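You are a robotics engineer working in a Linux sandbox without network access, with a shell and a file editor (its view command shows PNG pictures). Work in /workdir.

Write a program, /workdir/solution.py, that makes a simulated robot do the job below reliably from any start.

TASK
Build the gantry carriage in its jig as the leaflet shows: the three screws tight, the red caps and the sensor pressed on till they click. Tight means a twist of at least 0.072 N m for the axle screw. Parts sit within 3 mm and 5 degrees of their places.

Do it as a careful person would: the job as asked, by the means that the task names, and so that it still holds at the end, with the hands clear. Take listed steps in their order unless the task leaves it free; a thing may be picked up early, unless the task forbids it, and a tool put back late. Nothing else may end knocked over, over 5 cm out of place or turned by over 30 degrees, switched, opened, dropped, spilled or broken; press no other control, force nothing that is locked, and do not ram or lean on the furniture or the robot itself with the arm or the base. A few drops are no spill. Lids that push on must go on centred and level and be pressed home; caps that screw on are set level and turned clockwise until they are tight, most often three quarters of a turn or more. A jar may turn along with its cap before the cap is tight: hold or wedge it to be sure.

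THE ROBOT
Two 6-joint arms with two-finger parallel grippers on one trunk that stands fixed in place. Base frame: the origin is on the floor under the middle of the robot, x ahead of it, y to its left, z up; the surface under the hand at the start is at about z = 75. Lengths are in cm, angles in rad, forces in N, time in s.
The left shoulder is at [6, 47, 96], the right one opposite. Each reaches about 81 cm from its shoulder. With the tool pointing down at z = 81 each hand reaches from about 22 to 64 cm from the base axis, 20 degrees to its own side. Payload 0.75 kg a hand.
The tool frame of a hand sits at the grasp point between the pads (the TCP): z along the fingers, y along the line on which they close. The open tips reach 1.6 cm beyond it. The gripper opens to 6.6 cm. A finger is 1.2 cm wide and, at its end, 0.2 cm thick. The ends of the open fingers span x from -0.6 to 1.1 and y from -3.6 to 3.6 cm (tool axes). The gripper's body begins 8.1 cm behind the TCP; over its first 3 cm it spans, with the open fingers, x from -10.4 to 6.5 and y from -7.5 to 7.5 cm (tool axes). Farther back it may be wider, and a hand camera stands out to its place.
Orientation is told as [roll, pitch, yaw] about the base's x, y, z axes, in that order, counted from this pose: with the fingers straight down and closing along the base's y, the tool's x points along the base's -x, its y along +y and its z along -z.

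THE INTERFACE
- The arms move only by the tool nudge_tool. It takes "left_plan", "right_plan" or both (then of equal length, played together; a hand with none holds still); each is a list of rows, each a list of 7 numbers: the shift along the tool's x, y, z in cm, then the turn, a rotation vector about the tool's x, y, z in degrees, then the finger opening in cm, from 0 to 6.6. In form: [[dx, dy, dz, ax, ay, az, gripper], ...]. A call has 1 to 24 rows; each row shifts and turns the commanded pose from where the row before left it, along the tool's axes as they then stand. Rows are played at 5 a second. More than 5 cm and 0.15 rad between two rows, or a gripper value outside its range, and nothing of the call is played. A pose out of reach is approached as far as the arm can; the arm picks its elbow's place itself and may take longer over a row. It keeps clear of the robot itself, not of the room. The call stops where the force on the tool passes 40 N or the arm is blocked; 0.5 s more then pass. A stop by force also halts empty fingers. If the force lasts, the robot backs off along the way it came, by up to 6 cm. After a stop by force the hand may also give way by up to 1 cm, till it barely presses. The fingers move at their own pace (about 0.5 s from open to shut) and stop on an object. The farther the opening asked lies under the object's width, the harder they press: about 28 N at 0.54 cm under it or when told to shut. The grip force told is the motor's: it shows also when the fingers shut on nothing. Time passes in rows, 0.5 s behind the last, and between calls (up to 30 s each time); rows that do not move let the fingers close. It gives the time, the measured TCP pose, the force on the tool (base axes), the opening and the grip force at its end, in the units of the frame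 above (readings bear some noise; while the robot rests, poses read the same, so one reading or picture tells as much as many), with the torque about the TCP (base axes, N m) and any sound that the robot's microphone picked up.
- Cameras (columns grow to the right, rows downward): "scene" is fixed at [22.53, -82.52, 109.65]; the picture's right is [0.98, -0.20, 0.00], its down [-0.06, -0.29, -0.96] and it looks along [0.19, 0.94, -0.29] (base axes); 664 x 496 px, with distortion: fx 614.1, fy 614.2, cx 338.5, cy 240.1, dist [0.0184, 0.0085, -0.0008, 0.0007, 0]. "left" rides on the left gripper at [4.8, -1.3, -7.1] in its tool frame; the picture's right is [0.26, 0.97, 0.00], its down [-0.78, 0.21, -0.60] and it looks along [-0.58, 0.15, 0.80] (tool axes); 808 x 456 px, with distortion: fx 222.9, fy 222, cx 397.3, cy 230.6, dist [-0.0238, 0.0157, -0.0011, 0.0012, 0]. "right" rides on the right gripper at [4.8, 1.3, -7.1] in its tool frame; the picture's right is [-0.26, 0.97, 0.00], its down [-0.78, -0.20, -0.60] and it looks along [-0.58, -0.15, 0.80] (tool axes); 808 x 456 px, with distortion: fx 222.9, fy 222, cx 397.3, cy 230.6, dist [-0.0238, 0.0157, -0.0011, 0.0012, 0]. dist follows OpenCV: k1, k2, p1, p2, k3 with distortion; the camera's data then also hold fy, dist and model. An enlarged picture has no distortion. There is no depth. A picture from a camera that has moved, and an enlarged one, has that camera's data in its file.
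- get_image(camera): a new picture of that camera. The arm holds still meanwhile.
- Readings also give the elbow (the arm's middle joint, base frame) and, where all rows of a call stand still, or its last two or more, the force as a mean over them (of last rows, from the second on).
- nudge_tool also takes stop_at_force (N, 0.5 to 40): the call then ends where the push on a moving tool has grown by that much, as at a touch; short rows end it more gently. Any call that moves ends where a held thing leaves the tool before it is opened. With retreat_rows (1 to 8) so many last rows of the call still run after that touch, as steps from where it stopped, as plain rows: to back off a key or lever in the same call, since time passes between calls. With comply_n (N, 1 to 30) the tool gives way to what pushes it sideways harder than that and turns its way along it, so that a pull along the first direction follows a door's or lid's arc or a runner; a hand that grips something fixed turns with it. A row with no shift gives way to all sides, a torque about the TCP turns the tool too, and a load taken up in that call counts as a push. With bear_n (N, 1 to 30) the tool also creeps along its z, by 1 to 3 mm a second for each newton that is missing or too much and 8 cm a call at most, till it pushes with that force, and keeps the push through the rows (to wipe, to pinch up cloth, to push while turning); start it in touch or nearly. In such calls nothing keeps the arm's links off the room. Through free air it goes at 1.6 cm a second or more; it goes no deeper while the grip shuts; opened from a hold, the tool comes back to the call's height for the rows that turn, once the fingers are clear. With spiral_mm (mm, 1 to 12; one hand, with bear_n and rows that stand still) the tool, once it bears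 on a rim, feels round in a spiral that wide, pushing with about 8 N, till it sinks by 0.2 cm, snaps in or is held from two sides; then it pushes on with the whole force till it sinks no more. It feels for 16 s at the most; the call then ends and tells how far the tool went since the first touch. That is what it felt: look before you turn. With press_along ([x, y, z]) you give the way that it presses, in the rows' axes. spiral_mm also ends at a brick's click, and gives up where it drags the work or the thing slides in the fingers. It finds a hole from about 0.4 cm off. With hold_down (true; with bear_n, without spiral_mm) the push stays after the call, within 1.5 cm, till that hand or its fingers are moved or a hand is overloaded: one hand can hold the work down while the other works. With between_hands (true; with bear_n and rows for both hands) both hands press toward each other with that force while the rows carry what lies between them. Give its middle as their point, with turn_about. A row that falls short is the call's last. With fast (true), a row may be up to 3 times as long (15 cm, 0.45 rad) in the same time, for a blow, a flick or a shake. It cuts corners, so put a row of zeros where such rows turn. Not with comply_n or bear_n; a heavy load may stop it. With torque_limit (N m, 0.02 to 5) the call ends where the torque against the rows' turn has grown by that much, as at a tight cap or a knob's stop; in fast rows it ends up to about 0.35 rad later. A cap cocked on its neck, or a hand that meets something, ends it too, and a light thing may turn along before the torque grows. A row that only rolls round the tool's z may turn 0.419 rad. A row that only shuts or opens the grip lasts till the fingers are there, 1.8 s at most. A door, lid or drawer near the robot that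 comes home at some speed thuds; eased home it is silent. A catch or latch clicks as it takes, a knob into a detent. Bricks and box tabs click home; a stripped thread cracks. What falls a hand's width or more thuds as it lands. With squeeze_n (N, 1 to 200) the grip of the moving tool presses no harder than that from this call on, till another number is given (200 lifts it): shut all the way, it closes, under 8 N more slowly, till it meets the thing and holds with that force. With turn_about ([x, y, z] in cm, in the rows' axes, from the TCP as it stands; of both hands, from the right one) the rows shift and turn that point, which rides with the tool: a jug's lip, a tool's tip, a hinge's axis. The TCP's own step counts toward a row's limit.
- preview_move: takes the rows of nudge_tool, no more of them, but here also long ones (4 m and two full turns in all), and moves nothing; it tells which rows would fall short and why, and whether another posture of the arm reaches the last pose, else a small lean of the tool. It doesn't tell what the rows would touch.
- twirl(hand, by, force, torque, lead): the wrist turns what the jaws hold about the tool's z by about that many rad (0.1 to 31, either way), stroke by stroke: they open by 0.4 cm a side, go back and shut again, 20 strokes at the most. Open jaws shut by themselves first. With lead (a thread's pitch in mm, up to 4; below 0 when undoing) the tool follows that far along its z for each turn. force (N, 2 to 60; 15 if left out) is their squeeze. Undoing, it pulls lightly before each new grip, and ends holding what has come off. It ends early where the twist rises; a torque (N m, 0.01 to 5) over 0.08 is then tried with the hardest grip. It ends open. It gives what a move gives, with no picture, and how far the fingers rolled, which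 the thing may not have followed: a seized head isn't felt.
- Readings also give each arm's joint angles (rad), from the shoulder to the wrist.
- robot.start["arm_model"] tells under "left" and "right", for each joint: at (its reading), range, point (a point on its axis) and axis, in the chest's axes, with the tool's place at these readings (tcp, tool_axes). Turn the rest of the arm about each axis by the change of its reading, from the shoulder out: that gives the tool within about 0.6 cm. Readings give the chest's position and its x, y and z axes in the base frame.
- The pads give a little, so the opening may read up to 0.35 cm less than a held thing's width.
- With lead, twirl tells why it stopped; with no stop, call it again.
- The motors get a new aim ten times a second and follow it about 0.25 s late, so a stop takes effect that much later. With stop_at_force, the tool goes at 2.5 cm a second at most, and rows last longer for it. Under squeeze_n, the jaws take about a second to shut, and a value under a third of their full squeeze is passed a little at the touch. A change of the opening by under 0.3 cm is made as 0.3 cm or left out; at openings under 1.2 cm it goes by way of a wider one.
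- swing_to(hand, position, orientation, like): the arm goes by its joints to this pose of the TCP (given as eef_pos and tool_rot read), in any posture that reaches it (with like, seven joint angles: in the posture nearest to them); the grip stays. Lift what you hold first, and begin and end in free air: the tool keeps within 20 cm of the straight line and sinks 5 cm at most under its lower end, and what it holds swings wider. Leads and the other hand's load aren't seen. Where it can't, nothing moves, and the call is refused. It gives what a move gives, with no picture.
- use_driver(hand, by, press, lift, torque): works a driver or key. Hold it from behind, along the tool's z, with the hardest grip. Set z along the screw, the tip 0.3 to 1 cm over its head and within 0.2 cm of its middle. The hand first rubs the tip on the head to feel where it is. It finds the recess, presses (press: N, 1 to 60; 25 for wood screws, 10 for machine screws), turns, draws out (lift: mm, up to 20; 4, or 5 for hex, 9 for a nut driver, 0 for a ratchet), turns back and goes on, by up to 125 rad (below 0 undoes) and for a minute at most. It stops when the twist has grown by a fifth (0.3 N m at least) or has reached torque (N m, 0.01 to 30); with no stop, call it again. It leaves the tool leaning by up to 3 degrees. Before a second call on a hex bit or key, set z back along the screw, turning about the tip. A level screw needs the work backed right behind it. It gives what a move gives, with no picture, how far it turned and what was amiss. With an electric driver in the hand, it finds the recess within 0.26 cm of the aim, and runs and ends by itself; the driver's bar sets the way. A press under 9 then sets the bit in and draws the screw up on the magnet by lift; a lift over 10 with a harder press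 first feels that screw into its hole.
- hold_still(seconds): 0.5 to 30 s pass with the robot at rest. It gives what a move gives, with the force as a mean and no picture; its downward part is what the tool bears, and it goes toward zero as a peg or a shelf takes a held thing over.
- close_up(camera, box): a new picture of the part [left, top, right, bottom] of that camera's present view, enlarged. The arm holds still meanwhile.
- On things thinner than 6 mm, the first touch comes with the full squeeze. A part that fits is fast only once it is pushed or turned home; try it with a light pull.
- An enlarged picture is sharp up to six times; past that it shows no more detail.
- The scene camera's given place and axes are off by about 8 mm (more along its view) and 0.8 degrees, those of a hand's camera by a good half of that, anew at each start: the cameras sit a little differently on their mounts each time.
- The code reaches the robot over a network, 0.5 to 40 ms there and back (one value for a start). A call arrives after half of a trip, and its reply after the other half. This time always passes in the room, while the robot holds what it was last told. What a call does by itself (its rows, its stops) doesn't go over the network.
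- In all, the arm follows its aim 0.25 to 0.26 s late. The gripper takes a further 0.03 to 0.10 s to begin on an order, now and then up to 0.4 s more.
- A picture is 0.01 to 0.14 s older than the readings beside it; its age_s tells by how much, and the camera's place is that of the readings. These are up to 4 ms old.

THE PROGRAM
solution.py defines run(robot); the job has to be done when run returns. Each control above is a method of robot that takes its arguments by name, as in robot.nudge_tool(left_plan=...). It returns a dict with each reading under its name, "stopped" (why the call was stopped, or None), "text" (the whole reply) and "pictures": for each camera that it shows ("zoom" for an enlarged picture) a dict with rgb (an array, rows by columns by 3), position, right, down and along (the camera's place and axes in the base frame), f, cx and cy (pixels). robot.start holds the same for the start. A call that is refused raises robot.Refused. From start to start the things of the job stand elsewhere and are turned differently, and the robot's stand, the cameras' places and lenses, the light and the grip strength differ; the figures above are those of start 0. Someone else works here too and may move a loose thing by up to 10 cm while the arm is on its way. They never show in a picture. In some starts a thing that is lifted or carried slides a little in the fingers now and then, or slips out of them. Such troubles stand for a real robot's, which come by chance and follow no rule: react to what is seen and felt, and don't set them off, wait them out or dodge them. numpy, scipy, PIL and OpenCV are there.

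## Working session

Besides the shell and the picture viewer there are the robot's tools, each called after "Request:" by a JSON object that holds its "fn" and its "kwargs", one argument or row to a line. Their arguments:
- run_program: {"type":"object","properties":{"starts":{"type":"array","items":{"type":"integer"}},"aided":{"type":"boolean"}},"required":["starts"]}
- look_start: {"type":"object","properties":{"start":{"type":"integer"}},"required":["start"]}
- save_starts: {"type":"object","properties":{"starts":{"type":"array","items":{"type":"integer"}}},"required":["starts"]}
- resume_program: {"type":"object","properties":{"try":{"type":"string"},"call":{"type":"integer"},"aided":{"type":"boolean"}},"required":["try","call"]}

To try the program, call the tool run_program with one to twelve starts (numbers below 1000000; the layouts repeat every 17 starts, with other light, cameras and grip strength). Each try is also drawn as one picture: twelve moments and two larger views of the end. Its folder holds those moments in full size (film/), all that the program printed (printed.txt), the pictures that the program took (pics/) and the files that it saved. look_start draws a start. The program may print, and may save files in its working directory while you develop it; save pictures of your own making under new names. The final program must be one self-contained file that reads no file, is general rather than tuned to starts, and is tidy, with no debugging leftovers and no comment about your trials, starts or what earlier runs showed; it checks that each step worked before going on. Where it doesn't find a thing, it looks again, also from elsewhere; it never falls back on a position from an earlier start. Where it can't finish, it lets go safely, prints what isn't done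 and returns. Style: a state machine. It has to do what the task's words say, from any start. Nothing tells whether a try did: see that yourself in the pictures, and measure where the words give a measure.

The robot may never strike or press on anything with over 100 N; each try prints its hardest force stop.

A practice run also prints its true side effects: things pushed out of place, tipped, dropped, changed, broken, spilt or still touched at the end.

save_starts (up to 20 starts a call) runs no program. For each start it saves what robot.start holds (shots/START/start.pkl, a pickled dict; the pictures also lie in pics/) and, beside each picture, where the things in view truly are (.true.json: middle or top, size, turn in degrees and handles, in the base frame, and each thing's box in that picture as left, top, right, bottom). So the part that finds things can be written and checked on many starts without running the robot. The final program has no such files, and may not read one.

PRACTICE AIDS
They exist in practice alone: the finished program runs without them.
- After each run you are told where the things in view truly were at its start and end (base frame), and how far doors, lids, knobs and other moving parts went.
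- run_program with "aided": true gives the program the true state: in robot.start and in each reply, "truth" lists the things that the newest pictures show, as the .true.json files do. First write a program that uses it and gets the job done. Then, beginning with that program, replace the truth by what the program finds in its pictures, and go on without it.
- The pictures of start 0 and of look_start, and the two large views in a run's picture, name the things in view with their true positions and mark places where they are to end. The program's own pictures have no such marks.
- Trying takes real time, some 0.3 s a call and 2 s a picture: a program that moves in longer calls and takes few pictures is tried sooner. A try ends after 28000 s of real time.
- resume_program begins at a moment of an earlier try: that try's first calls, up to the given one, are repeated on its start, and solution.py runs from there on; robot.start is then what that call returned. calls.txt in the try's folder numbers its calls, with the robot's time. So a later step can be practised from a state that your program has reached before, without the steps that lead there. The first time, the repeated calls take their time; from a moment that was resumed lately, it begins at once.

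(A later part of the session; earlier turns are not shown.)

```bash
cd /workdir/dev; cat src/30_pictures.py src/40_hand.py
```

```text
# --------------------------------------------------------------------------------------- pictures

@dataclass
class Match:
    """Where a shape was found in a picture, the share of its edges that showed, and the fit's covariance."""
    pose: np.ndarray
    score: float
    covariance: np.ndarray = None


class Picture:
    """A picture of a hand's camera, placed in the room by that hand's present calibration."""

    def __init__(self, hand, data):
        self.hand, self.joints, self.opening = hand, hand.joints, hand.opening
        self.data = data
        self.rgb = cv2.GaussianBlur(data['rgb'].astype(np.float32), (0, 0), 0.8)
        self.size = np.array(self.rgb.shape[1::-1])
        self.focal = np.array([data['f'], data.get('fy', data['f'])], float)
        self.centre = np.array([data['cx'], data['cy']], float)
        self.distortion = np.array(data.get('dist', np.zeros(5)), float)
        self.calibration = None

    @property
    def tool(self):
        if self.calibration is not self.hand.calibration:
            self.calibration = self.hand.calibration
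            self.tool_pose = self.hand.true_pose(self.joints)
        return self.tool_pose

    @property
    def camera(self):
        return self.tool @ self.hand.mount()

    def pixels(self, points):
        local = apply(invert(self.camera), points)
        x, y = np.moveaxis(local[..., :2] / np.maximum(local[..., 2:], 0.01), -1, 0)
        k1, k2, p1, p2, _ = self.distortion
        r2 = np.minimum(x * x + y * y, 6)
        gain = 1 + k1 * r2 + k2 * r2 * r2
        return np.stack([x * gain + 2 * p1 * x * y + p2 * (r2 + 2 * x * x),
                         y * gain + 2 * p2 * x * y + p1 * (r2 + 2 * y * y)], -1) * self.focal + self.centre

    def on_level(self, pixels, z):
        """Where the rays of these pixels meet the level z."""
        lens = np.array([[self.focal[0], 0, self.centre[0]], [0, self.focal[1], self.centre[1]], [0, 0, 1]])
        flat = cv2.undistortPoints(np.asarray(pixels, float).reshape(-1, 1, 2), lens, self.distortion)[:, 0]
        rays = np.c_[flat, np.ones(len(flat))] @ self.camera[:3, :3].T
        eye = origin(self.camera)
        return eye + rays * ((z - eye[2]) / np.minimum(rays[:, 2], -1e-3))[:, None]

    def contains(self, pixels, border=4):
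        return ((pixels >= border) & (pixels < self.size - border)).all(-1)

    def sample(self, image, pixels):
        return cv2.remap(image, pixels.astype(np.float32), None, cv2.INTER_LINEAR, borderMode=cv2.BORDER_REPLICATE)

    def screens(self, margin=0.15):
        """The hand's own fingers, as things that hide edges."""
        return [(fingers(self.opening), self.tool, margin)]

    def silhouette(self, things, grow=0):
        """The mask of these shapes, each given with its pose."""
        mask = np.zeros(self.rgb.shape[:2], np.uint8)
        for shape, pose, *_ in things:
            for solid in shape.solids:
                corners = self.pixels(apply(pose, solid))
                if self.contains(corners, -200).any():
                    cv2.fillConvexPoly(mask, cv2.convexHull(np.clip(corners, -2e4, 2e4).round().astype(np.int32)), 1)
        return cv2.dilate(mask, np.ones((2 * grow + 1,) * 2, np.uint8)) > 0

    @cached_property
    def own_fingers(self):
        return self.silhouette(self.screens(), 6).astype(np.uint8)

    @cached_property
    def tint(self):
        """Red and blue against green, as logarithms."""
        logs = np.log(self.rgb + 6)
        return logs[..., [0, 2]] - logs[..., [1]]

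    @cached_property
    def strangeness(self):
        """How far each pixel is from showing the green mat: above 1 it shows something else."""
        green = (self.tint[..., 0] < -0.25) & (abs(self.tint[..., 1] + 0.25) < 0.25)
        if green.sum() < 500:
            return np.full(green.shape, 2, np.float32)
        return np.maximum(norm(self.tint - np.median(self.tint[green], 0), axis=2) / 0.2,
                          0.3 * np.median(self.rgb[green, 1]) / (self.rgb[..., 1] + 1))

    def slide_onto(self, shape, pose, play, glossy=False):
        """Slides a shape over the bench, by so many cm at most, to cover best what is not mat.

        Of a glossy shape only the top counts, for its sides mirror the mat. Returns the slide, and the shares of the
        shape and of its surroundings that then show as mat.
        """
        eye, solids = origin(self.camera), [apply(pose, solid) for solid in shape.solids]
        green = -0.75 - 5 * self.tint[..., 0] if glossy else 1.5 - self.strangeness
        for points in solids if glossy else ():
            points[:, 2] = points[:, 2].max()
        level, cell = solids[0][:, 2].mean(), min(0.05 + 0.01 * np.ptp(shape.points), 0.2)
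        shadows = [(eye + (points - eye) * (level - eye[2]) / np.minimum(points[:, 2:] - eye[2], 0.3 * (level - eye[2])))[:, :2]
                   for points in solids]
        corner, reach = np.vstack(shadows).min(0) - 6 * cell, int(play / cell)
        inside = np.zeros((np.ptp(np.vstack(shadows), axis=0) / cell + 13).astype(int), np.float32)
        for shadow in shadows:
            cv2.fillConvexPoly(inside, cv2.convexHull((16 * (shadow - corner)[:, ::-1] / cell).astype(np.int32)), 1, 8, 4)
        around = cv2.dilate(inside, cv2.getStructuringElement(cv2.MORPH_ELLIPSE, (11, 11))) - inside
        grid = corner + cell * (np.moveaxis(np.indices(np.add(inside.shape, 2 * reach)), 0, -1) - reach)
        pixels = self.pixels(np.insert(grid, 2, level, axis=2))
        shown = (self.contains(pixels, 1) & ~self.sample(self.own_fingers, pixels).astype(bool)).astype(np.float32)
        mat = shown * np.clip(self.sample(green, pixels), 0, 1)
        slides = cell * (np.moveaxis(np.indices((2 * reach + 1,) * 2), 0, -1) - reach)
        votes = cv2.matchTemplate(shown / 2 - mat, inside / inside.sum() - around / around.sum(), cv2.TM_CCORR)
        best = np.unravel_index((votes - 0.02 * norm(slides, axis=2)).argmax(), votes.shape)
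        shares = (cv2.matchTemplate(mat, region, cv2.TM_CCORR)[best] / region.sum() for region in (inside, around))
        return np.r_[slides[best], 0], *shares

    def blobs(self, level, known):
        """The things on the mat outside the known mask, each with its outline on the bench and its colour's name."""
        mask = cv2.morphologyEx((self.strangeness > 1).astype(np.uint8), cv2.MORPH_CLOSE, np.ones((3, 3))) & ~known
        _, labels, boxes, _ = cv2.connectedComponentsWithStats(mask)
        for label, (left, top, width, height, area) in enumerate(boxes[1:], 1):
            if area >= 6 and self.contains(np.array([[left, top], [left + width, top + height]]), 2).all():
                rows, columns = np.nonzero(labels[top:top + height, left:left + width] == label)
                outline = cv2.convexHull(np.c_[columns + left, rows + top].astype(np.int32))[:, 0]
                yield self.on_level(outline, level), self.colour_name((rows + top, columns + left))

    def colour_name(self, region):
        """The colour of what is not mat in a region of the picture."""
        colours = self.rgb[region][self.strangeness[region] > 1]
        if not len(colours):
            return None
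        red, green, blue = colours.mean(0)
        tests = dict(red=red > 1.4 * green, blue=blue > 1.6 * red and blue > 1.15 * green, yellow=red > 1.3 * blue,
                     black=np.percentile(colours, 75) < 0.45 * np.median(self.rgb[self.strangeness < 1, 1]), grey=True)
        return next(name for name, passed in tests.items() if passed)

    def edge_points(self, shape, pose, screens):
        """Visible edge points of a shape, with their pixels, outward normals in the picture and colours."""
        eye = origin(self.camera)
        points, along, outward, colours = shape.visible_edges(apply(invert(pose), eye), 4 / self.focal[0])
        pixels = self.pixels(apply(pose, points))
        keep = self.contains(pixels)
        for screen, where, margin in screens:
            keep[keep] = ~screen.hides(apply(invert(where), eye), apply(invert(where) @ pose, points[keep]), margin)
        along, outward = (self.pixels(apply(pose, points + 1e-3 * d)) - pixels for d in (along, outward))
        normals = along[:, ::-1] * [1, -1] / (norm(along, axis=1)[:, None] + 1e-12)
        normals *= np.sign((normals * outward).sum(1))[:, None]
        return points[keep], pixels[keep], normals[keep], colours[keep]

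    def edge_strength(self, pixels, normals, colours, reach):
        """The fitting colour step along each normal, from -reach to +reach pixels."""
        offsets = np.arange(-reach - 1, reach + 2)
        profile = self.sample(self.rgb, pixels[:, None] + offsets[:, None] * normals[:, None])
        step = (profile[:, :-2] - profile[:, 2:]) / 2
        return np.where(colours.any(1)[:, None], (step * colours[:, None]).sum(2), norm(step, axis=2) / 2)

    def nearest_edges(self, pixels, normals, colours, reach):
        """The pixel of the best edge along each normal, and how far it can be trusted."""
        strength = self.edge_strength(pixels, normals, colours, reach)
        offsets = np.arange(1 - reach, reach)
        before, at, after = strength[:, :-2], strength[:, 1:-1], strength[:, 2:]
        peaks = np.maximum(at, 0) * ((at >= before) & (at > after))
        best = np.arange(len(pixels)), (np.sqrt(peaks) * np.exp(-0.8 * (offsets / reach) ** 2)).argmax(1)
        fine = 0.5 * (before - after)[best] / np.minimum((before - 2 * at + after)[best], -1e-6)
        offset = offsets[best[1]] + np.clip(fine, -0.5, 0.5)
        return pixels + offset[:, None] * normals, np.clip((peaks[best] - 2) / 6, 0, 1)

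    def best_slide(self, pixels, normals, colours, slide):
        """The shift of all edge points together, up to so many pixels, that meets most edges."""
        reach = int(1.5 * slide) + 1
        strength = np.sqrt(np.maximum(self.edge_strength(pixels, normals, colours, reach), 0))
        strength = cv2.blur(strength.astype(np.float32), (5, 1))
        steps = np.arange(-slide, slide + 1, max(1, slide // 15))
        shifts = np.stack(np.meshgrid(steps, steps), -1).reshape(-1, 2)
        votes = strength[np.arange(len(pixels)), (shifts @ normals.T).round().astype(int) + reach].mean(1)
        return shifts[votes.argmax()], votes.max()

    def match(self, shape, guess, sigma, screens=(), pivot=None, reach=12, slide=0):
        """Fits a shape to the edges. Sigma tells how far the guess may be off, in the pivot's frame."""
        pivot = guess if pivot is None else pivot
        inside, prior = invert(pivot) @ guess, np.diag(sigma ** -2.0)
        twist, pose = np.zeros(6), guess

        def step(points, normals, misses, weights):
            local = apply(from_twist(twist) @ inside, points)
            moves = [np.cross(axis, local - twist[3:]) for axis in np.eye(3)] + [0 * local + axis for axis in np.eye(3)]
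            pixels = self.pixels(apply(pivot, local + 1e-4 * np.array([0 * local] + moves)))
            slopes = 1e4 * ((pixels[1:] - pixels[0]) * normals).sum(2)
            covariance = invert((slopes * weights) @ slopes.T + prior)
            return covariance @ (slopes @ (weights * misses) - prior @ twist), covariance

        blur = shape.blur * self.focal[0] / norm(origin(guess) - origin(self.camera))
        for span in [0] * bool(slide) + [max(round(reach * k), 3, int(2 + blur)) for k in (1, 1, 0.67, 0.5, 0.33, 0, 0)]:
            points, pixels, normals, colours = self.edge_points(shape, pose, screens)
            if len(points) < 10:
                return Match(guess, 0.0)
            if span:
                targets, trust = self.nearest_edges(pixels, normals, colours, span)
            else:
                targets, trust = pixels + self.best_slide(pixels, normals, colours, slide)[0], 1
            for width in (1.2 * span, 0.8 * span, 0.55 * span) if span else (None,):
                misses = ((targets - self.pixels(apply(pose, points))) * normals).sum(1)
                weights = 0.15 if width is None else np.maximum(1 - (misses / width) ** 2, 0) ** 2 * (3 / width) ** 2
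                change, covariance = step(points, normals, misses, trust * weights * min(1, 60 / len(points)))
                twist = twist + change
                pose = pivot @ from_twist(twist) @ inside
        return Match(pose, float(((abs(misses) < 1 + blur) & (trust > 0.2)).mean()), covariance)

    def best_match(self, shape, guesses, sigma, **options):
        return max((self.match(shape, guess, sigma, **options) for guess in guesses), key=lambda match: match.score)

    def match_screw(self, guesses, screens=()):
        """Fits a screw that lies on the mat. It mirrors the mat, save where it throws the view upward."""
        middle = self.pixels(apply(guesses[0], SCREW.middle))
        scale = 25 * norm(origin(guesses[0]) - origin(self.camera)) / self.focal[0]  # window pixels per pixel
        window = middle + (np.stack(np.meshgrid(np.arange(100), np.arange(100)), -1) - 50) / scale
        shown = 1 - self.sample(self.silhouette(screens, 3).astype(np.float32), window)
        seen = cv2.GaussianBlur(self.sample(np.clip(self.strangeness - 0.5, 0, 1), window), (0, 0), 1.2) * shown
        normals = np.cross(SCREW_FACETS[:, 2] - SCREW_FACETS[:, 0], SCREW_FACETS[:, 3] - SCREW_FACETS[:, 1])
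        normals /= norm(normals, axis=1)[:, None]
        recess = SCREW_FACETS[:, :, 2].min(1) > 1.6

        def difference(pose):
            view = SCREW.middle - apply(invert(pose), origin(self.camera))
            facing = normals @ view / norm(view)
            rising = (view / norm(view) - 2 * facing[:, None] * normals) @ pose[2, :3]
            shade = np.where(recess, 1, np.clip(0.5 + 2 * rising, 0, 1))
            corners = (16 * (100 + 2 * scale * (self.pixels(apply(pose, SCREW_FACETS)) - middle))).astype(np.int32)
            drawn = np.zeros((200, 200), np.float32)
            for k in np.flatnonzero(facing < 0)[::1 if view[2] < 0 else -1]:
                cv2.fillConvexPoly(drawn, corners[k], float(shade[k]), cv2.LINE_8, 4)
            drawn = cv2.GaussianBlur(drawn, (0, 0), 2.4)[::2, ::2] * shown
            return ((drawn - seen) ** 2).sum() / ((drawn ** 2).sum() + (seen ** 2).sum() + 1e-6)

        def moved(guess, move):
            pivot = shift(apply(guess, SCREW.middle))
            return pivot @ shift([move[0], move[1], 0]) @ turn(2, move[2]) @ invert(pivot) @ guess

        matches = []
        for guess in sorted(guesses, key=difference)[:3]:
            fit = minimize(lambda move: difference(moved(guess, move)), np.zeros(3), method='Nelder-Mead',
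                           options=dict(initial_simplex=0.2 * np.eye(4, 3), xatol=0.005, fatol=0.001))
            matches.append(Match(moved(guess, fit.x), 1 - 1.5 * fit.fun))
        return max(matches, key=lambda match: match.score)


# ------------------------------------------------------------------------------------------ hands

class Friction:
    """Learns where each joint comes to rest beside its aim: a drift, a sag and a dead band that grows with load."""
    SCATTER = 1e-3 * np.array([2.5, 3, 4.5, 3, 4, 4])

    def __init__(self):
        self.state = 1e-3 * np.array([np.zeros(6), [0, 2.4, 2.5, 5, 6, 0], [4.5, 1, 3.5, 2, 3, 5],
                                      [0, 1.7, 1.7, 0, 0, 0]]).T
        self.variance = np.tile(1e-6 * np.diag([6, 0.4, 3, 0.15]), (6, 1, 1))

    @staticmethod
    def causes(load, direction):
        return np.c_[np.ones(6), load, -direction, -direction * abs(load)]

    def offset(self, load, direction):
        return (self.state * self.causes(load, direction)).sum(1)

    def learn(self, load, direction, miss, travel):
        self.variance[:, 0, 0] += 2e-7 + 1e-5 * min(travel, 1)
        for j, causes in enumerate(self.causes(load, direction)):
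            if direction[j]:
                gain = self.variance[j] @ causes / (causes @ self.variance[j] @ causes + self.SCATTER[j] ** 2)
                self.state[j] += gain * np.clip(miss[j], -0.008, 0.008)
                self.variance[j] -= np.outer(gain, causes @ self.variance[j])


class Hand:
    """One arm with its gripper and camera. Its poses are true ones: the readings, corrected by a calibration."""
    OPEN = 6.6
    COMPLIANCE = 1 / np.array([80, 205, 270, 60, 70, 30])  # rad per N m
    # Joint offsets, sag of the joints per N m of load, and the twist of the camera on its mount.
    CALIBRATION_SPREAD = np.r_[np.full(6, deg(2.0)), [1e-5, 2e-3, 2e-3, 4e-3, 4e-3, 1e-5], spread(0.5, 0.4)]

    def __init__(self, robot, name):
        self.robot, self.name = robot, name
        self.side = 1 if name == 'left' else -1
        self.arm = Linkage(self.side)
        self.calibration = np.zeros(18)
        self.friction = Friction()
        self.lens = robot.start['pictures'][name]
        self.nominal_mount = from_twist(np.r_[Rotation.from_matrix(
            [[0.2557 * self.side, -0.7755, -0.5772], [0.9667, 0.2051 * self.side, 0.1527 * self.side],
             [0.0, -0.5971, 0.8022]]).as_rotvec(), 4.8, -1.28 * self.side, -7.15])
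        self.grip, self.aim, self.heard_click = self.OPEN, None, False
        self.read(robot.start)

    def read(self, reply):
        pose = shift(reply[self.name + '_eef_pos'])
        pose[:3, :3] = Rotation.from_euler('xyz', reply[self.name + '_tool_rot']).as_matrix()
        self.joints = self.arm.solve(pose @ pointing(0))
        self.opening = reply[self.name + '_width']
        self.force = np.array(reply.get(self.name + '_mean force', reply[self.name + '_contact_force']))
        self.twist = -np.dot(reply[self.name + '_ft_torque'], (pose @ pointing(0))[:3, 2])
        self.heard_click |= any(sound in reply['text'] for sound in ('snap', 'click'))
        self.reply = reply

    def correction(self, joints, calibration=None):
        calibration = self.calibration if calibration is None else calibration
        return calibration[:6] + calibration[6:12] * self.arm.load(joints)

    def true_pose(self, joints):
        return self.arm.pose(joints + self.correction(joints))

    def mount(self, calibration=None):
        return self.nominal_mount @ from_twist((self.calibration if calibration is None else calibration)[12:])

    @property
    def posture(self):
        return self.joints + self.correction(self.joints)

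    @property
    def pose(self):
        return self.arm.pose(self.posture)

    def anchor(self, rise=0.0):
        """Gives the arm an absolute aim at its present place, so that later rows start from a known pose."""
        aim = self.arm.raised(self.resting_aim(), rise)
        pose = self.arm.pose(aim)
        angles = Rotation.from_matrix((pose @ pointing(0))[:3, :3]).as_euler('xyz')
        self.read(self.robot.swing_to(hand=self.name, position=origin(pose).tolist(), orientation=angles.tolist(),
                                      like=np.insert(aim, 2, 0).tolist()))
        self.aim = aim

    def play(self, aims, stride=4.0, **options):
        """Sends the arm through these joint aims."""
        passed = [self.aim]
        for aim in aims:
            steps = self.arm.steps(np.linspace(passed[-1], aim, 21))
            count = 1 + int(20 * max(norm(steps[:, :3], axis=1).max() / 0.14, norm(steps[:, 3:], axis=1).max() / stride))
            passed += list(np.linspace(passed[-1], aim, count + 1)[1:])
        rows = [[*step[3:].tolist(), *np.degrees(step[:3]).tolist(), float(self.grip)]
                for step in self.arm.steps(np.array(passed))]
        for first in range(0, len(rows), 24):
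            self.read(self.robot.nudge_tool(**{self.name + '_plan': rows[first:first + 24]}, **options))
            if self.reply['stopped'] or 'out of reach' in self.reply['text']:
                reason, self.aim = self.reply['stopped'] or 'it fell short', self.joints
                self.anchor(0.5)
                raise Trouble(f'the {self.name} arm was stopped: {reason}')
        self.aim = passed[-1]

    def follow(self, postures, push=None, stride=3.5):
        """Goes through true postures, leading each joint by its friction. In touch, give the downward push."""
        aims, first, last, direction = [], self.joints, self.joints, np.zeros(6)
        for posture in postures:
            joints = posture - self.correction(posture - self.correction(posture))
            moves = abs(joints - last) > 2e-4
            direction = np.where(moves, np.sign(joints - last), direction)
            load = self.arm.load(joints)
            pushing = -(push or 0) * self.arm.jacobian(joints, origin(self.arm.pose(joints)))[5] / 100
            lead = self.COMPLIANCE * pushing - self.friction.offset(load, direction)
            if not aims and abs(joints - last).max() > 0.03:
                aims.append(last + lead)
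            aims.append(joints + lead)
            last = np.where(moves, joints, last)
        self.play(aims, stride)
        if push is None:
            self.friction.learn(load, direction, self.joints - joints, norm(joints - first))

    def miss(self, goal, point):
        """The turn and the shift, in base axes, that take a point of the tool to where the goal pose has it."""
        pose = self.pose
        return np.r_[to_twist(goal @ invert(pose))[:3], apply(goal, point) - apply(pose, point)]

    def posture_near(self, goal, point):
        """A posture close to a nearby goal that leaves the sticky big joints alone where the wrist can do."""
        posture, tolerance = self.posture, spread(1.0, (0.04, 0.04, 0.1))
        slopes = self.arm.jacobian(posture, apply(self.pose, point)) / tolerance[:, None]
        wanted = self.miss(goal, point) / tolerance
        options = []
        for big in itertools.product((False, True), repeat=3):
            used = np.array(big + (True,) * 3)
            change = np.zeros(6)
            change[used] = np.linalg.lstsq(slopes[:, used], wanted, rcond=None)[0]
            options.append((((slopes @ change - wanted) ** 2).sum() + np.dot(big, (0.3, 0.6, 0.4)), posture + change))
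        return min(options, key=lambda option: option[0])[1]

    def step_towards(self, goal, point=TIP, push=None):
        self.follow([self.posture_near(goal, point)], push)
        print('      step', 10 * self.miss(goal, point)[3:], np.degrees(self.miss(goal, point)[:3]), push, self.force)  # DEV

    def wobble_towards(self, goal, point, radius, rows=12):
        """Goes to a nearby goal with the wrist circling, which lets a part find its way. Tells how far short it stays."""
        postures = np.linspace(self.posture, self.posture_near(goal, point), rows + 1)[1:]
        phases = np.arange(rows - 1) * 2 * np.pi / 5
        postures[:-1, 3:5] += np.c_[np.cos(phases) / np.sin(self.joints[4]), np.sin(phases)] * radius / self.arm.HAND
        self.follow(postures, push=0)
        print('      wobble', 10 * self.miss(goal, point)[3:], np.degrees(self.miss(goal, point)[:3]), self.force)  # DEV
        return -self.miss(goal, point)[5]

    def settle(self, goal, point=TIP, across=0.04, height=0.1, tries=6, push=None):
        """Brings a point of the tool to where the goal pose has it, within these tolerances if it can."""
        for _ in range(tries):
            if (abs(self.miss(goal, point)) < spread(1.2, (across, across, height))).all():
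                return
            self.step_towards(goal, point, push)

    def rise(self, height):
        self.follow([self.arm.raised(self.posture, part) for part in np.linspace(0, height, 5)[1:]], push=0)

    def sink(self, goal, point, beyond):
        """Lowers the tool gently towards a goal until it is held up or so far beyond. Tells how far short it stays."""
        height, last = -self.miss(goal, point)[5], np.inf
        while -beyond < height < last - 0.06:
            self.step_towards(lifted(goal, height - 0.1), point, push=5)
            height, last = -self.miss(goal, point)[5], height
        return height

    def resting_aim(self):
        """The middle of each joint's dead band, where it does not creep."""
        return self.joints - self.friction.offset(self.arm.load(self.joints), np.zeros(6))

    def rest(self):
        self.play([self.resting_aim()])

    def bear(self, force, rows=1):
        """Pushes with the fingertips from where they are, building the force up over so many rows."""
        torque = force @ self.arm.jacobian(self.joints, apply(self.arm.pose(self.joints), TIP))[3:] / 100
        direction = np.where(abs(torque) > 0.013 * norm(force) + 0.08, np.sign(torque), 0)
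        aim = self.joints + self.COMPLIANCE * torque - self.friction.offset(self.arm.load(self.joints), direction)
        self.play(np.linspace(self.aim, aim, rows + 1)[1:])

    def push_home(self, pushes):
        """Pushes down harder and harder until a click is heard."""
        with suppress(Trouble):
            for push in pushes:
                if not self.heard_click:
                    self.bear(-push * UP, rows=3)
                    print('    push', push, self.force, self.heard_click)  # DEV
        self.anchor()

    def spin(self, angle, step=0.41, **options):
        """Rolls the tool about its own axis. Returns what stopped it, if anything did."""
        count = 1 + int(abs(angle) / step)
        rows = count * [[0, 0, 0, 0, 0, np.degrees(angle) / count, self.grip]]
        self.read(self.robot.nudge_tool(**{self.name + '_plan': rows}, **options))
        stopped = self.reply['stopped']
        self.aim = self.joints if stopped else self.aim + np.eye(6)[5] * self.arm.sign * angle
        return stopped or ''

    def set_fingers(self, opening, **options):
        self.grip = opening
        self.play([self.aim], **options)

    def look(self):
        return Picture(self, self.robot.get_image(camera=self.name)['pictures'][self.name])

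    def zoom(self, points):
        """An enlarged picture that holds these points."""
        wide = Picture(self, self.lens)
        pixels = np.clip(wide.pixels(np.reshape(points, (-1, 3))), 0, wide.size)
        half = wide.size * np.clip((np.ptp(pixels, axis=0) / wide.size).max() / 2, 1 / 12, 1 / 2)
        middle = np.clip((pixels.min(0) + pixels.max(0)) / 2, half, wide.size - half)
        box = np.r_[middle - half, middle + half].round().astype(int).tolist()
        return Picture(self, self.robot.close_up(camera=self.name, box=box)['pictures']['zoom'])
```

```bash
cd /workdir/dev; cat src/50_calibration.py src/60_bench.py src/65_room.py
```

```text
# ------------------------------------------------------------------------------------ calibration

def spot_jig(picture, level):
    """The jig's match in a picture that shows the whole of its purple plate, or None."""
    red, green, blue = np.moveaxis(picture.rgb + 4, 2, 0)
    purple = cv2.morphologyEx(((blue > 1.35 * green) & (red > 1.1 * green)).astype(np.uint8), cv2.MORPH_CLOSE, np.ones((5, 5)))
    for outline in sorted(cv2.findContours(purple, cv2.RETR_EXTERNAL, cv2.CHAIN_APPROX_NONE)[0], key=len)[::-1][:6]:
        centre, size, angle = cv2.minAreaRect(picture.on_level(outline[:, 0], level + BASE_TOP)[:, :2].astype(np.float32))
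        if abs(np.sort(size) - (11, 13)).max() < 2:
            guesses = shift([*centre, level]) @ turn(2, deg(angle + np.arange(4) * 90))
            match = picture.best_match(JIG, guesses, spread(4, 1.5), screens=picture.screens(), reach=10)
            if match.score > 0.7:
                return match
    return None


class Calibration:
    """Finds the joint offsets, the sag and the camera mounts that make all sightings of the jig agree."""
    READING_NOISE = spread(0.1, 0.05)

    def __init__(self, hands):
        self.hands, self.sightings = hands, []
        self.jig = self.first_jig = None

    def add(self, picture, match, of_jig=True):
        """Notes a match of the jig, or else of the hand's own fingers."""
        covariance = match.covariance + np.diag((self.READING_NOISE * (1 if of_jig else 0.3)) ** 2)
        self.sightings.append((picture.hand, picture.joints, picture.hand.arm.load(picture.joints), of_jig,
                               invert(match.pose) @ picture.camera, invert(np.linalg.cholesky(covariance))))
        if of_jig and self.jig is None:
            self.jig = self.first_jig = shift([*origin(match.pose)[:2], BENCH_TOP]) @ turn(2, heading(match.pose[:3, 0]))

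    def count(self, hand, of_jig):
        return sum(sighting[0] is hand and sighting[3] == of_jig for sighting in self.sightings)

    def solve(self):
        groups = [[np.array(column) for column in zip(*(s[1:] for s in self.sightings if s[0] is hand))]
                  for hand in self.hands]
        scale = np.r_[Hand.CALIBRATION_SPREAD, Hand.CALIBRATION_SPREAD, spread((0.05, 0.05, 10), (10, 10, 0.15))]

        def misfits(unknowns):
            *calibrations, move = np.split(unknowns * scale, [18, 36])
            result = [unknowns]
            for hand, calibration, group in zip(self.hands, calibrations, groups):
                if group:
                    joints, loads, of_jig, cameras, weights = group
                    tools = hand.arm.pose(joints + calibration[:6] + calibration[6:12] * loads)
                    things = np.where(of_jig[:, None, None], self.first_jig @ from_twist(move), tools)
                    errors = to_twist(cameras @ invert(tools @ hand.mount(calibration)) @ things)
                    result.append((weights @ errors[..., None]).ravel())
            return np.concatenate(result)

        start = np.r_[self.hands[0].calibration, self.hands[1].calibration, np.zeros(6)] / scale
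        fit = least_squares(misfits, start, loss='soft_l1', f_scale=2.5)
        self.hands[0].calibration, self.hands[1].calibration, move = np.split(fit.x * scale, [18, 36])
        self.jig = self.first_jig @ shift(move[3:]) @ turn(2, move[2])
        return fit.fun[len(scale):]


# ------------------------------------------------------------------------------------------ bench

class Carving:
    """Finds what else stands on the bench. A cell is free if the mat shows through it, or two unlike backgrounds do."""
    CORNER, COUNT = np.array([18.0, -62.0]), (66, 124, 23)
    MAT, PALE, WOOD, OTHER = 1, 2, 4, 8

    def __init__(self, level):
        self.cells = np.moveaxis(np.indices(self.COUNT), 0, -1) + np.r_[self.CORNER + 0.5, level + 0.3]
        self.shown = np.zeros(self.COUNT, np.uint8)
        self.views = np.zeros(self.COUNT, int)

    def add(self, picture, known):
        """Notes what shows through each cell, leaving out the mask of the known things."""
        red, blue = np.moveaxis(picture.tint, 2, 0)
        telling = ~known & ~picture.silhouette(picture.screens(), 20)
        bright = telling & (picture.rgb[..., 1] > 95)
        state = (self.OTHER * telling).astype(np.uint8)
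        for code, mask, size in ((self.PALE, bright & (np.hypot(red, blue) < 0.15), 5),
                                 (self.WOOD, bright & (abs(red - 0.25) < 0.17) & (abs(blue + 0.45) < 0.2), 5),
                                 (self.MAT, picture.strangeness < 1, 3)):
            state[cv2.erode(mask.astype(np.uint8), np.ones((size, size))) > 0] = code
        undecided = self.shown & self.MAT == 0
        pixels = picture.pixels(self.cells[undecided])
        ahead = apply(invert(picture.camera), self.cells[undecided])[:, 2] > 3
        columns, rows = np.clip(pixels.round(), 0, picture.size - 1).astype(int).T
        seen = state[rows, columns] * (picture.contains(pixels) & ahead)
        self.shown[undecided] |= seen
        self.views[undecided] += seen > 0

    def heights(self, things):
        """How high it may be on each square of the bench, apart from the places of these known things."""
        explained = np.zeros(self.COUNT[:2], bool)
        for shape, pose in things:
            planes = ConvexHull(apply(pose, shape.points)[:, :2]).equations
            explained |= (self.cells[:, :, 0, :2] @ planes[:, :2].T + planes[:, 2]).max(2) < 1.3
        bare = self.shown[:, :, 0] & self.MAT > 0
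        outline = cv2.convexHull(np.argwhere(bare)[:, ::-1].astype(np.int32))
        on_mat = cv2.erode(cv2.fillConvexPoly(np.zeros(bare.shape, np.uint8), outline, 1), np.ones((3, 3)))
        standing = np.maximum.accumulate(on_mat > 0, 0) & ~bare & ~explained & (self.views[:, :, 0] >= 2)
        unlike = self.shown & (self.PALE | self.WOOD) == self.PALE | self.WOOD
        solid = (self.shown & self.MAT == 0) & ~unlike & (self.views >= 2)
        heights = np.full(bare.shape, 2.0)
        for layer in range(2, self.COUNT[2]):
            heights[solid[:, :, layer] & (layer - heights < np.where(heights > 5, 7, 2))] = layer + 1
        standing = ndimage.binary_opening(standing, np.ones((2, 2)))
        rows = np.indices(bare.shape)[0]
        behind_front = rows - np.maximum.accumulate(rows * ~standing, 0)
        wooden = ndimage.binary_dilation(standing & (self.shown[:, :, 0] & self.WOOD > 0), iterations=2)
        return standing * np.where(wooden, heights, np.minimum(heights, 1.5 + 1.5 * behind_front))  # the leaflet leans back


class Bench:
    """What is known of the bench: the jig and its fittings, the parts and the room that other things take up."""

    def __init__(self, jig):
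        self.jig, self.level = jig, origin(jig)[2]
        self.fittings = {shape: jig @ place for shape, place in JIG_FITTINGS}
        self.parts = []
        self.carving = Carving(self.level)
        self.jig_slide = np.eye(4)  # how the last scan saw the jig displaced

    def loose(self, kind=None):
        """The loose parts, the surest first."""
        return sorted((part for part in self.parts if not part.fitted and kind in (None, part.kind)),
                      key=lambda part: -part.credit)

    def things(self, without=None, jig_slide=np.eye(4)):
        return [(JIG, jig_slide @ self.jig), *self.fittings.items()] + [
            (part.kind.shape, jig_slide @ part.pose if part.fitted else part.pose)
            for part in self.parts if part is not without]

    def screens(self, picture, without=None):
        """The things that may hide the edges of another."""
        return picture.screens() + [(shape, pose, 0.03) for shape, pose in self.things() if shape is not without]

    @staticmethod
    def in_plain_view(eye, point):
        return norm(eye - point) < 46 and angle_between(eye - point, UP) < deg(52)

    def follow(self, picture):
        """Puts the known things where this picture shows them, and forgets those that are gone."""
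        eye = origin(picture.camera)
        self.jig_slide = shift(picture.slide_onto(JIG, self.jig, 1.0)[0])
        for shape, place in JIG_FITTINGS:
            if shape in self.fittings:
                slide, inside, _ = picture.slide_onto(shape, self.jig @ place, 1.2)
                self.fittings[shape] = shift(slide) @ self.jig @ place
                if inside > 0.6:
                    del self.fittings[shape]
        covered = picture.own_fingers | picture.silhouette([(JIG, self.jig_slide @ self.jig), *self.fittings.items()])
        for part in self.loose():
            rim = picture.pixels(part.middle + circle(0.7 * part.kind.radius + 0.3, 0, corners=12))
            if (self.in_plain_view(eye, part.middle) and picture.contains(rim).all()
                    and not picture.sample(covered, rim[None]).any()):
                slide, inside, around = picture.slide_onto(part.kind.shape, part.pose, 1.2)
                if inside > 0.96:
                    self.parts.remove(part)
                elif around > 0.45:
                    part.pose = shift(slide) @ part.pose

    def scan(self, hand):
        """Takes a picture with an empty hand, follows the known things and identifies the new ones."""
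        picture = hand.look()
        self.follow(picture)
        known = picture.silhouette(self.things(jig_slide=self.jig_slide), 2)
        for outline, colour in picture.blobs(self.level + 0.5, known):
            centre, size, angle = cv2.minAreaRect(outline[:, :2].astype(np.float32))
            place = np.r_[centre, self.level]
            taken = any(norm((part.middle - place)[:2]) < part.kind.radius + 0.2 for part in self.loose())
            kinds = [kind for kind in KINDS if colour in (kind.colour, 'grey') and min(size) > kind.radius - 1
                     and 0.5 * kind.radius < max(size) < 2.6 * kind.radius + 2]
            if kinds and not taken and self.in_plain_view(origin(picture.camera), place):
                self.identify(hand, kinds, place, deg(angle))
        self.carving.add(picture, picture.silhouette(self.things(jig_slide=self.jig_slide), 4))

    def identify(self, hand, kinds, place, yaw):
        """Tries these kinds of part on an enlarged picture of a place. One that fits must lie free on the mat."""
        picture = hand.zoom(place + lathe([(max(kind.radius for kind in kinds) + 1, z) for z in (0, 2)]))
        unknown = ~picture.silhouette(self.things(jig_slide=self.jig_slide) + picture.screens())
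        for kind in kinds:
            guesses = kind.guesses(place, yaw)
            if picture.colour_name(unknown & picture.silhouette([(kind.shape, guess) for guess in guesses])) != kind.colour:
                continue
            match = self.locate(picture, kind, guesses, 1.0)
            around = picture.slide_onto(kind.shape, match.pose, 0)[2]
            found = Part(kind, kind.settled(match.pose, self.level), credit=match.score * around)
            colour = picture.colour_name(picture.silhouette([(kind.shape, match.pose)]) & (picture.own_fingers == 0))
            print('    identify %s %.2f %.2f' % (kind.name, match.score, around), found.middle, colour)  # DEV
            if match.score > kind.least_score and around > 0.4 and colour == kind.colour:
                self.parts = [part for part in self.parts if part.fitted or norm(part.middle - found.middle) > 0.9]
                self.parts.append(found)
                return

    def locate(self, picture, kind, guesses, doubt, part=None):
        """The best match of a part that lies on the bench, within so many cm of one of the guesses."""
        others = [(shape, pose, 0.1) for shape, pose in self.things(part, self.jig_slide)
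                  if not (kind is SCREW and shape is SCREW_SHAPE)]
        if kind is SCREW:
            return self.locate_screw(picture, guesses, others)
        if kind is SENSOR:
            slides = [picture.slide_onto(kind.shape, guess, doubt, glossy=True) for guess in guesses]
            best = np.argmax([around - 2 * inside for _, inside, around in slides])
            pivot = shift(apply(guesses[best], kind.middle))
            guesses = shift(slides[best][0]) @ pivot @ turn(2, deg([0, -7, 7])) @ invert(pivot) @ guesses[best]
            doubt = 0.15
        pivot = shift(apply(guesses[0], kind.middle))
        pixels = picture.focal[0] / norm(origin(pivot) - origin(picture.camera))
        sigma = spread((0.1, 0.1, 0.1 if kind.folds == ROUND else 15), (doubt, doubt, 0.15))
        screens = picture.screens() + [other for other in others if other[0] in self.fittings]
        return picture.best_match(kind.shape, guesses, sigma, screens=screens, pivot=pivot,
                                  reach=int(np.clip(0.1 * kind.radius * pixels, 4, 20)), slide=int(doubt * pixels))

    @staticmethod
    def locate_screw(picture, guesses, others):
        """Finds a screw by its shading. From close by, its edges then tell how far away it is."""
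        match = picture.match_screw(guesses, picture.screens() + others)
        sight = apply(match.pose, SCREW.middle) - origin(picture.camera)
        if norm(sight) < 18:
            exact = picture.best_match(SCREW_SHAPE, shift(np.outer((0, -0.03, 0.03), sight)) @ match.pose,
                                       spread((0.1, 0.1, 5), (0.4, 0.4, 0.25)), screens=picture.screens(0.08),
                                       pivot=shift(apply(match.pose, SCREW.middle)), reach=8)
            print('    edges %.2f' % exact.score, 10 * (origin(exact.pose) - origin(match.pose)))  # DEV
            if exact.score > 0.6:
                return Match(exact.pose, max(match.score, exact.score))
        return match


# ------------------------------------------------------------------------------------------- room

def cloud(points, beside, below):
    """Points with the room that each needs sideways and underneath."""
    return np.c_[points, np.full((len(points), 2), (beside, below))]


def lattice(*spans):
    return np.array(list(itertools.product(*(np.linspace(a, b, 2 + int((b - a) / 2.6)) for a, b in spans))))


def gripper_cloud(hand, opening, tight=False):
    """The surface of a hand's fingers, body and camera in its tool frame, with the usual or the least margins."""
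    layers = []
    for depth in (0, 0.3, 0.7, 1.2, 1.8, 2.5, 3.3, 4.2, 5.2, 6.3, 7.5, 8.7):
        corners = finger_section(depth, opening)
        finger = np.vstack([corners, (corners[:2] + corners[2:]) / 2])
        layers.append(cloud(np.vstack([finger, finger * [1, -1, 1]]), min(0.12 + 0.1 * depth, 0.7),
                            min(0.15 * depth - 0.05, 0.7)))
    camera = apply(hand.nominal_mount, lattice((-1.1, 1.1), (-1.1, 1.1), (-2.2, 0.3)))
    rail, tail = lattice((-2.6, 2.5), (-7.5, 7.5), (-10, -8.1)), lattice((-10.4, -5), (-2.2, 2.2), (-13, -9.6))
    surface = np.vstack(layers + [cloud(np.vstack([camera, rail, tail]), 0.7, 0.8), cloud(np.outer((-14, -17, -20), UP), 4, 4)])
    if tight:
        surface[:, 3:] -= np.clip(0.75 * surface[:, 3:], 0, 0.6)
    return surface


class Relief:
    """The room between the things: for every height, the distance to the nearest thing that stands higher."""
    CORNER, CELL = np.array([-4.0, -62.0]), 0.25
    FAR_SIDE = 34  # beyond this the other arm is parked

    def __init__(self, bench, without=None, to_come=()):
        self.level = bench.level
        x, y = np.meshgrid(np.arange(self.CORNER[0], Carving.CORNER[0]), np.arange(-61.5, 62), indexing='ij')
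        robot = np.where((abs(abs(y) - 47) < 12) & (x < 14), 22.0, 10.5)
        heights = np.kron(np.vstack([robot, bench.carving.heights(bench.things())]), np.ones((4, 4)))
        solids = [apply(pose, solid) for shape, pose in (*bench.things(without), *to_come) for solid in shape.solids]
        known = np.zeros_like(heights)
        for solid in sorted(solids, key=lambda solid: solid[:, 2].max()):
            corners = 16 * ((solid[:, :2] - self.CORNER) / self.CELL - 0.5)
            cv2.fillConvexPoly(known, cv2.convexHull(corners[:, ::-1].round().astype(np.int32)),
                               round(solid[:, 2].max() - self.level, 1), cv2.LINE_8, 4)
        heights = np.maximum(heights, known)
        self.heights = np.unique(heights)
        self.distances = np.array([np.zeros(heights.shape, np.float32)] + [
            cv2.distanceTransform((heights <= height).astype(np.uint8), cv2.DIST_L2, 5) for height in self.heights])

    def distance(self, points):
        i, j = (np.clip((points[..., k] - self.CORNER[k]) / self.CELL, 0, self.distances.shape[k + 1] - 1).astype(int)
                for k in (0, 1))
        return self.CELL * self.distances[np.searchsorted(self.heights, points[..., 2] - self.level), i, j]

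    def room(self, hand, postures, surface, slack=0.0):
        """How much farther the hand and its forearm could go sideways in each posture; below 0 they may touch."""
        _, _, elbow, wrist, _, _, tool = hand.arm.frames(postures)
        forearm = np.stack([(1 - k) * origin(wrist) + k * origin(elbow) for k in (0.2, 0.4, 0.6)], -2)
        points = np.concatenate([apply(tool, surface[:, :3]), forearm], -2)
        beside, below = np.vstack([surface[:, 3:], np.full((3, 2), 5.0)]).T[:, None] + np.reshape(slack, (-1, 1))
        points[..., 2] -= below
        return (np.minimum(self.distance(points), self.FAR_SIDE + hand.side * points[..., 1]) - beside).min(-1)

    def route(self, hand, target, surface):
        """A short and low way to a posture that keeps clear of everything, and the stride to take it with."""
        ends = np.array([hand.posture, target])
        least = min(0, *self.room(hand, ends, surface)) - 0.13

        def corners(postures):
            return apply(hand.arm.pose(postures), np.array([TIP, [-10, 0, -8]]))

        def free(starts, stops, count):
            path = np.linspace(starts, stops, count + 2)[1:-1].reshape(-1, 6)
            from_ends = norm(corners(path)[:, None] - corners(ends), axis=3).max(2).min(1)
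            room = self.room(hand, path, surface, np.clip(0.3 * from_ends - 0.5, 0, slack))
            return (room.reshape(count, -1) >= least).all(0)

        sideways = np.vstack([np.zeros(3), circle(7, 0, corners=8), circle(16, 0, corners=8)])
        offsets = (sideways + np.outer((0, 2.5, 5, 9, 14, 20, 26), UP)[:, None]).reshape(-1, 3)
        for slack, stride in ((1.6, 3.5), (0.5, 1.2)):
            exits = [np.clip(hand.arm.solve(shift(offsets) @ hand.arm.pose(end)), hand.arm.LOWEST, hand.arm.HIGHEST)
                     for end in ends]
            exits = [near[np.isfinite(near).all(1)] for near in exits]
            first, second = (near[free(end, near, 16)] for end, near in zip(ends, exits))
            ways = np.stack(np.broadcast_arrays(ends[0], first[:, None], second, ends[1]), 2).reshape(-1, 4, 6)
            ways = ways[norm(np.diff(corners(ways)[:, :, 0], axis=1), axis=2).sum(1).argsort()]
            for batch in np.split(ways, range(20, len(ways), 200)):
                for count in (1, 4, 12):
                    batch = batch[free(batch[:, 1], batch[:, 2], count)]
                for way in batch:
                    if free(way[1], way[2], 80):
                        return way[1:], stride
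        raise Trouble(f'the {hand.name} hand has no free way')
```

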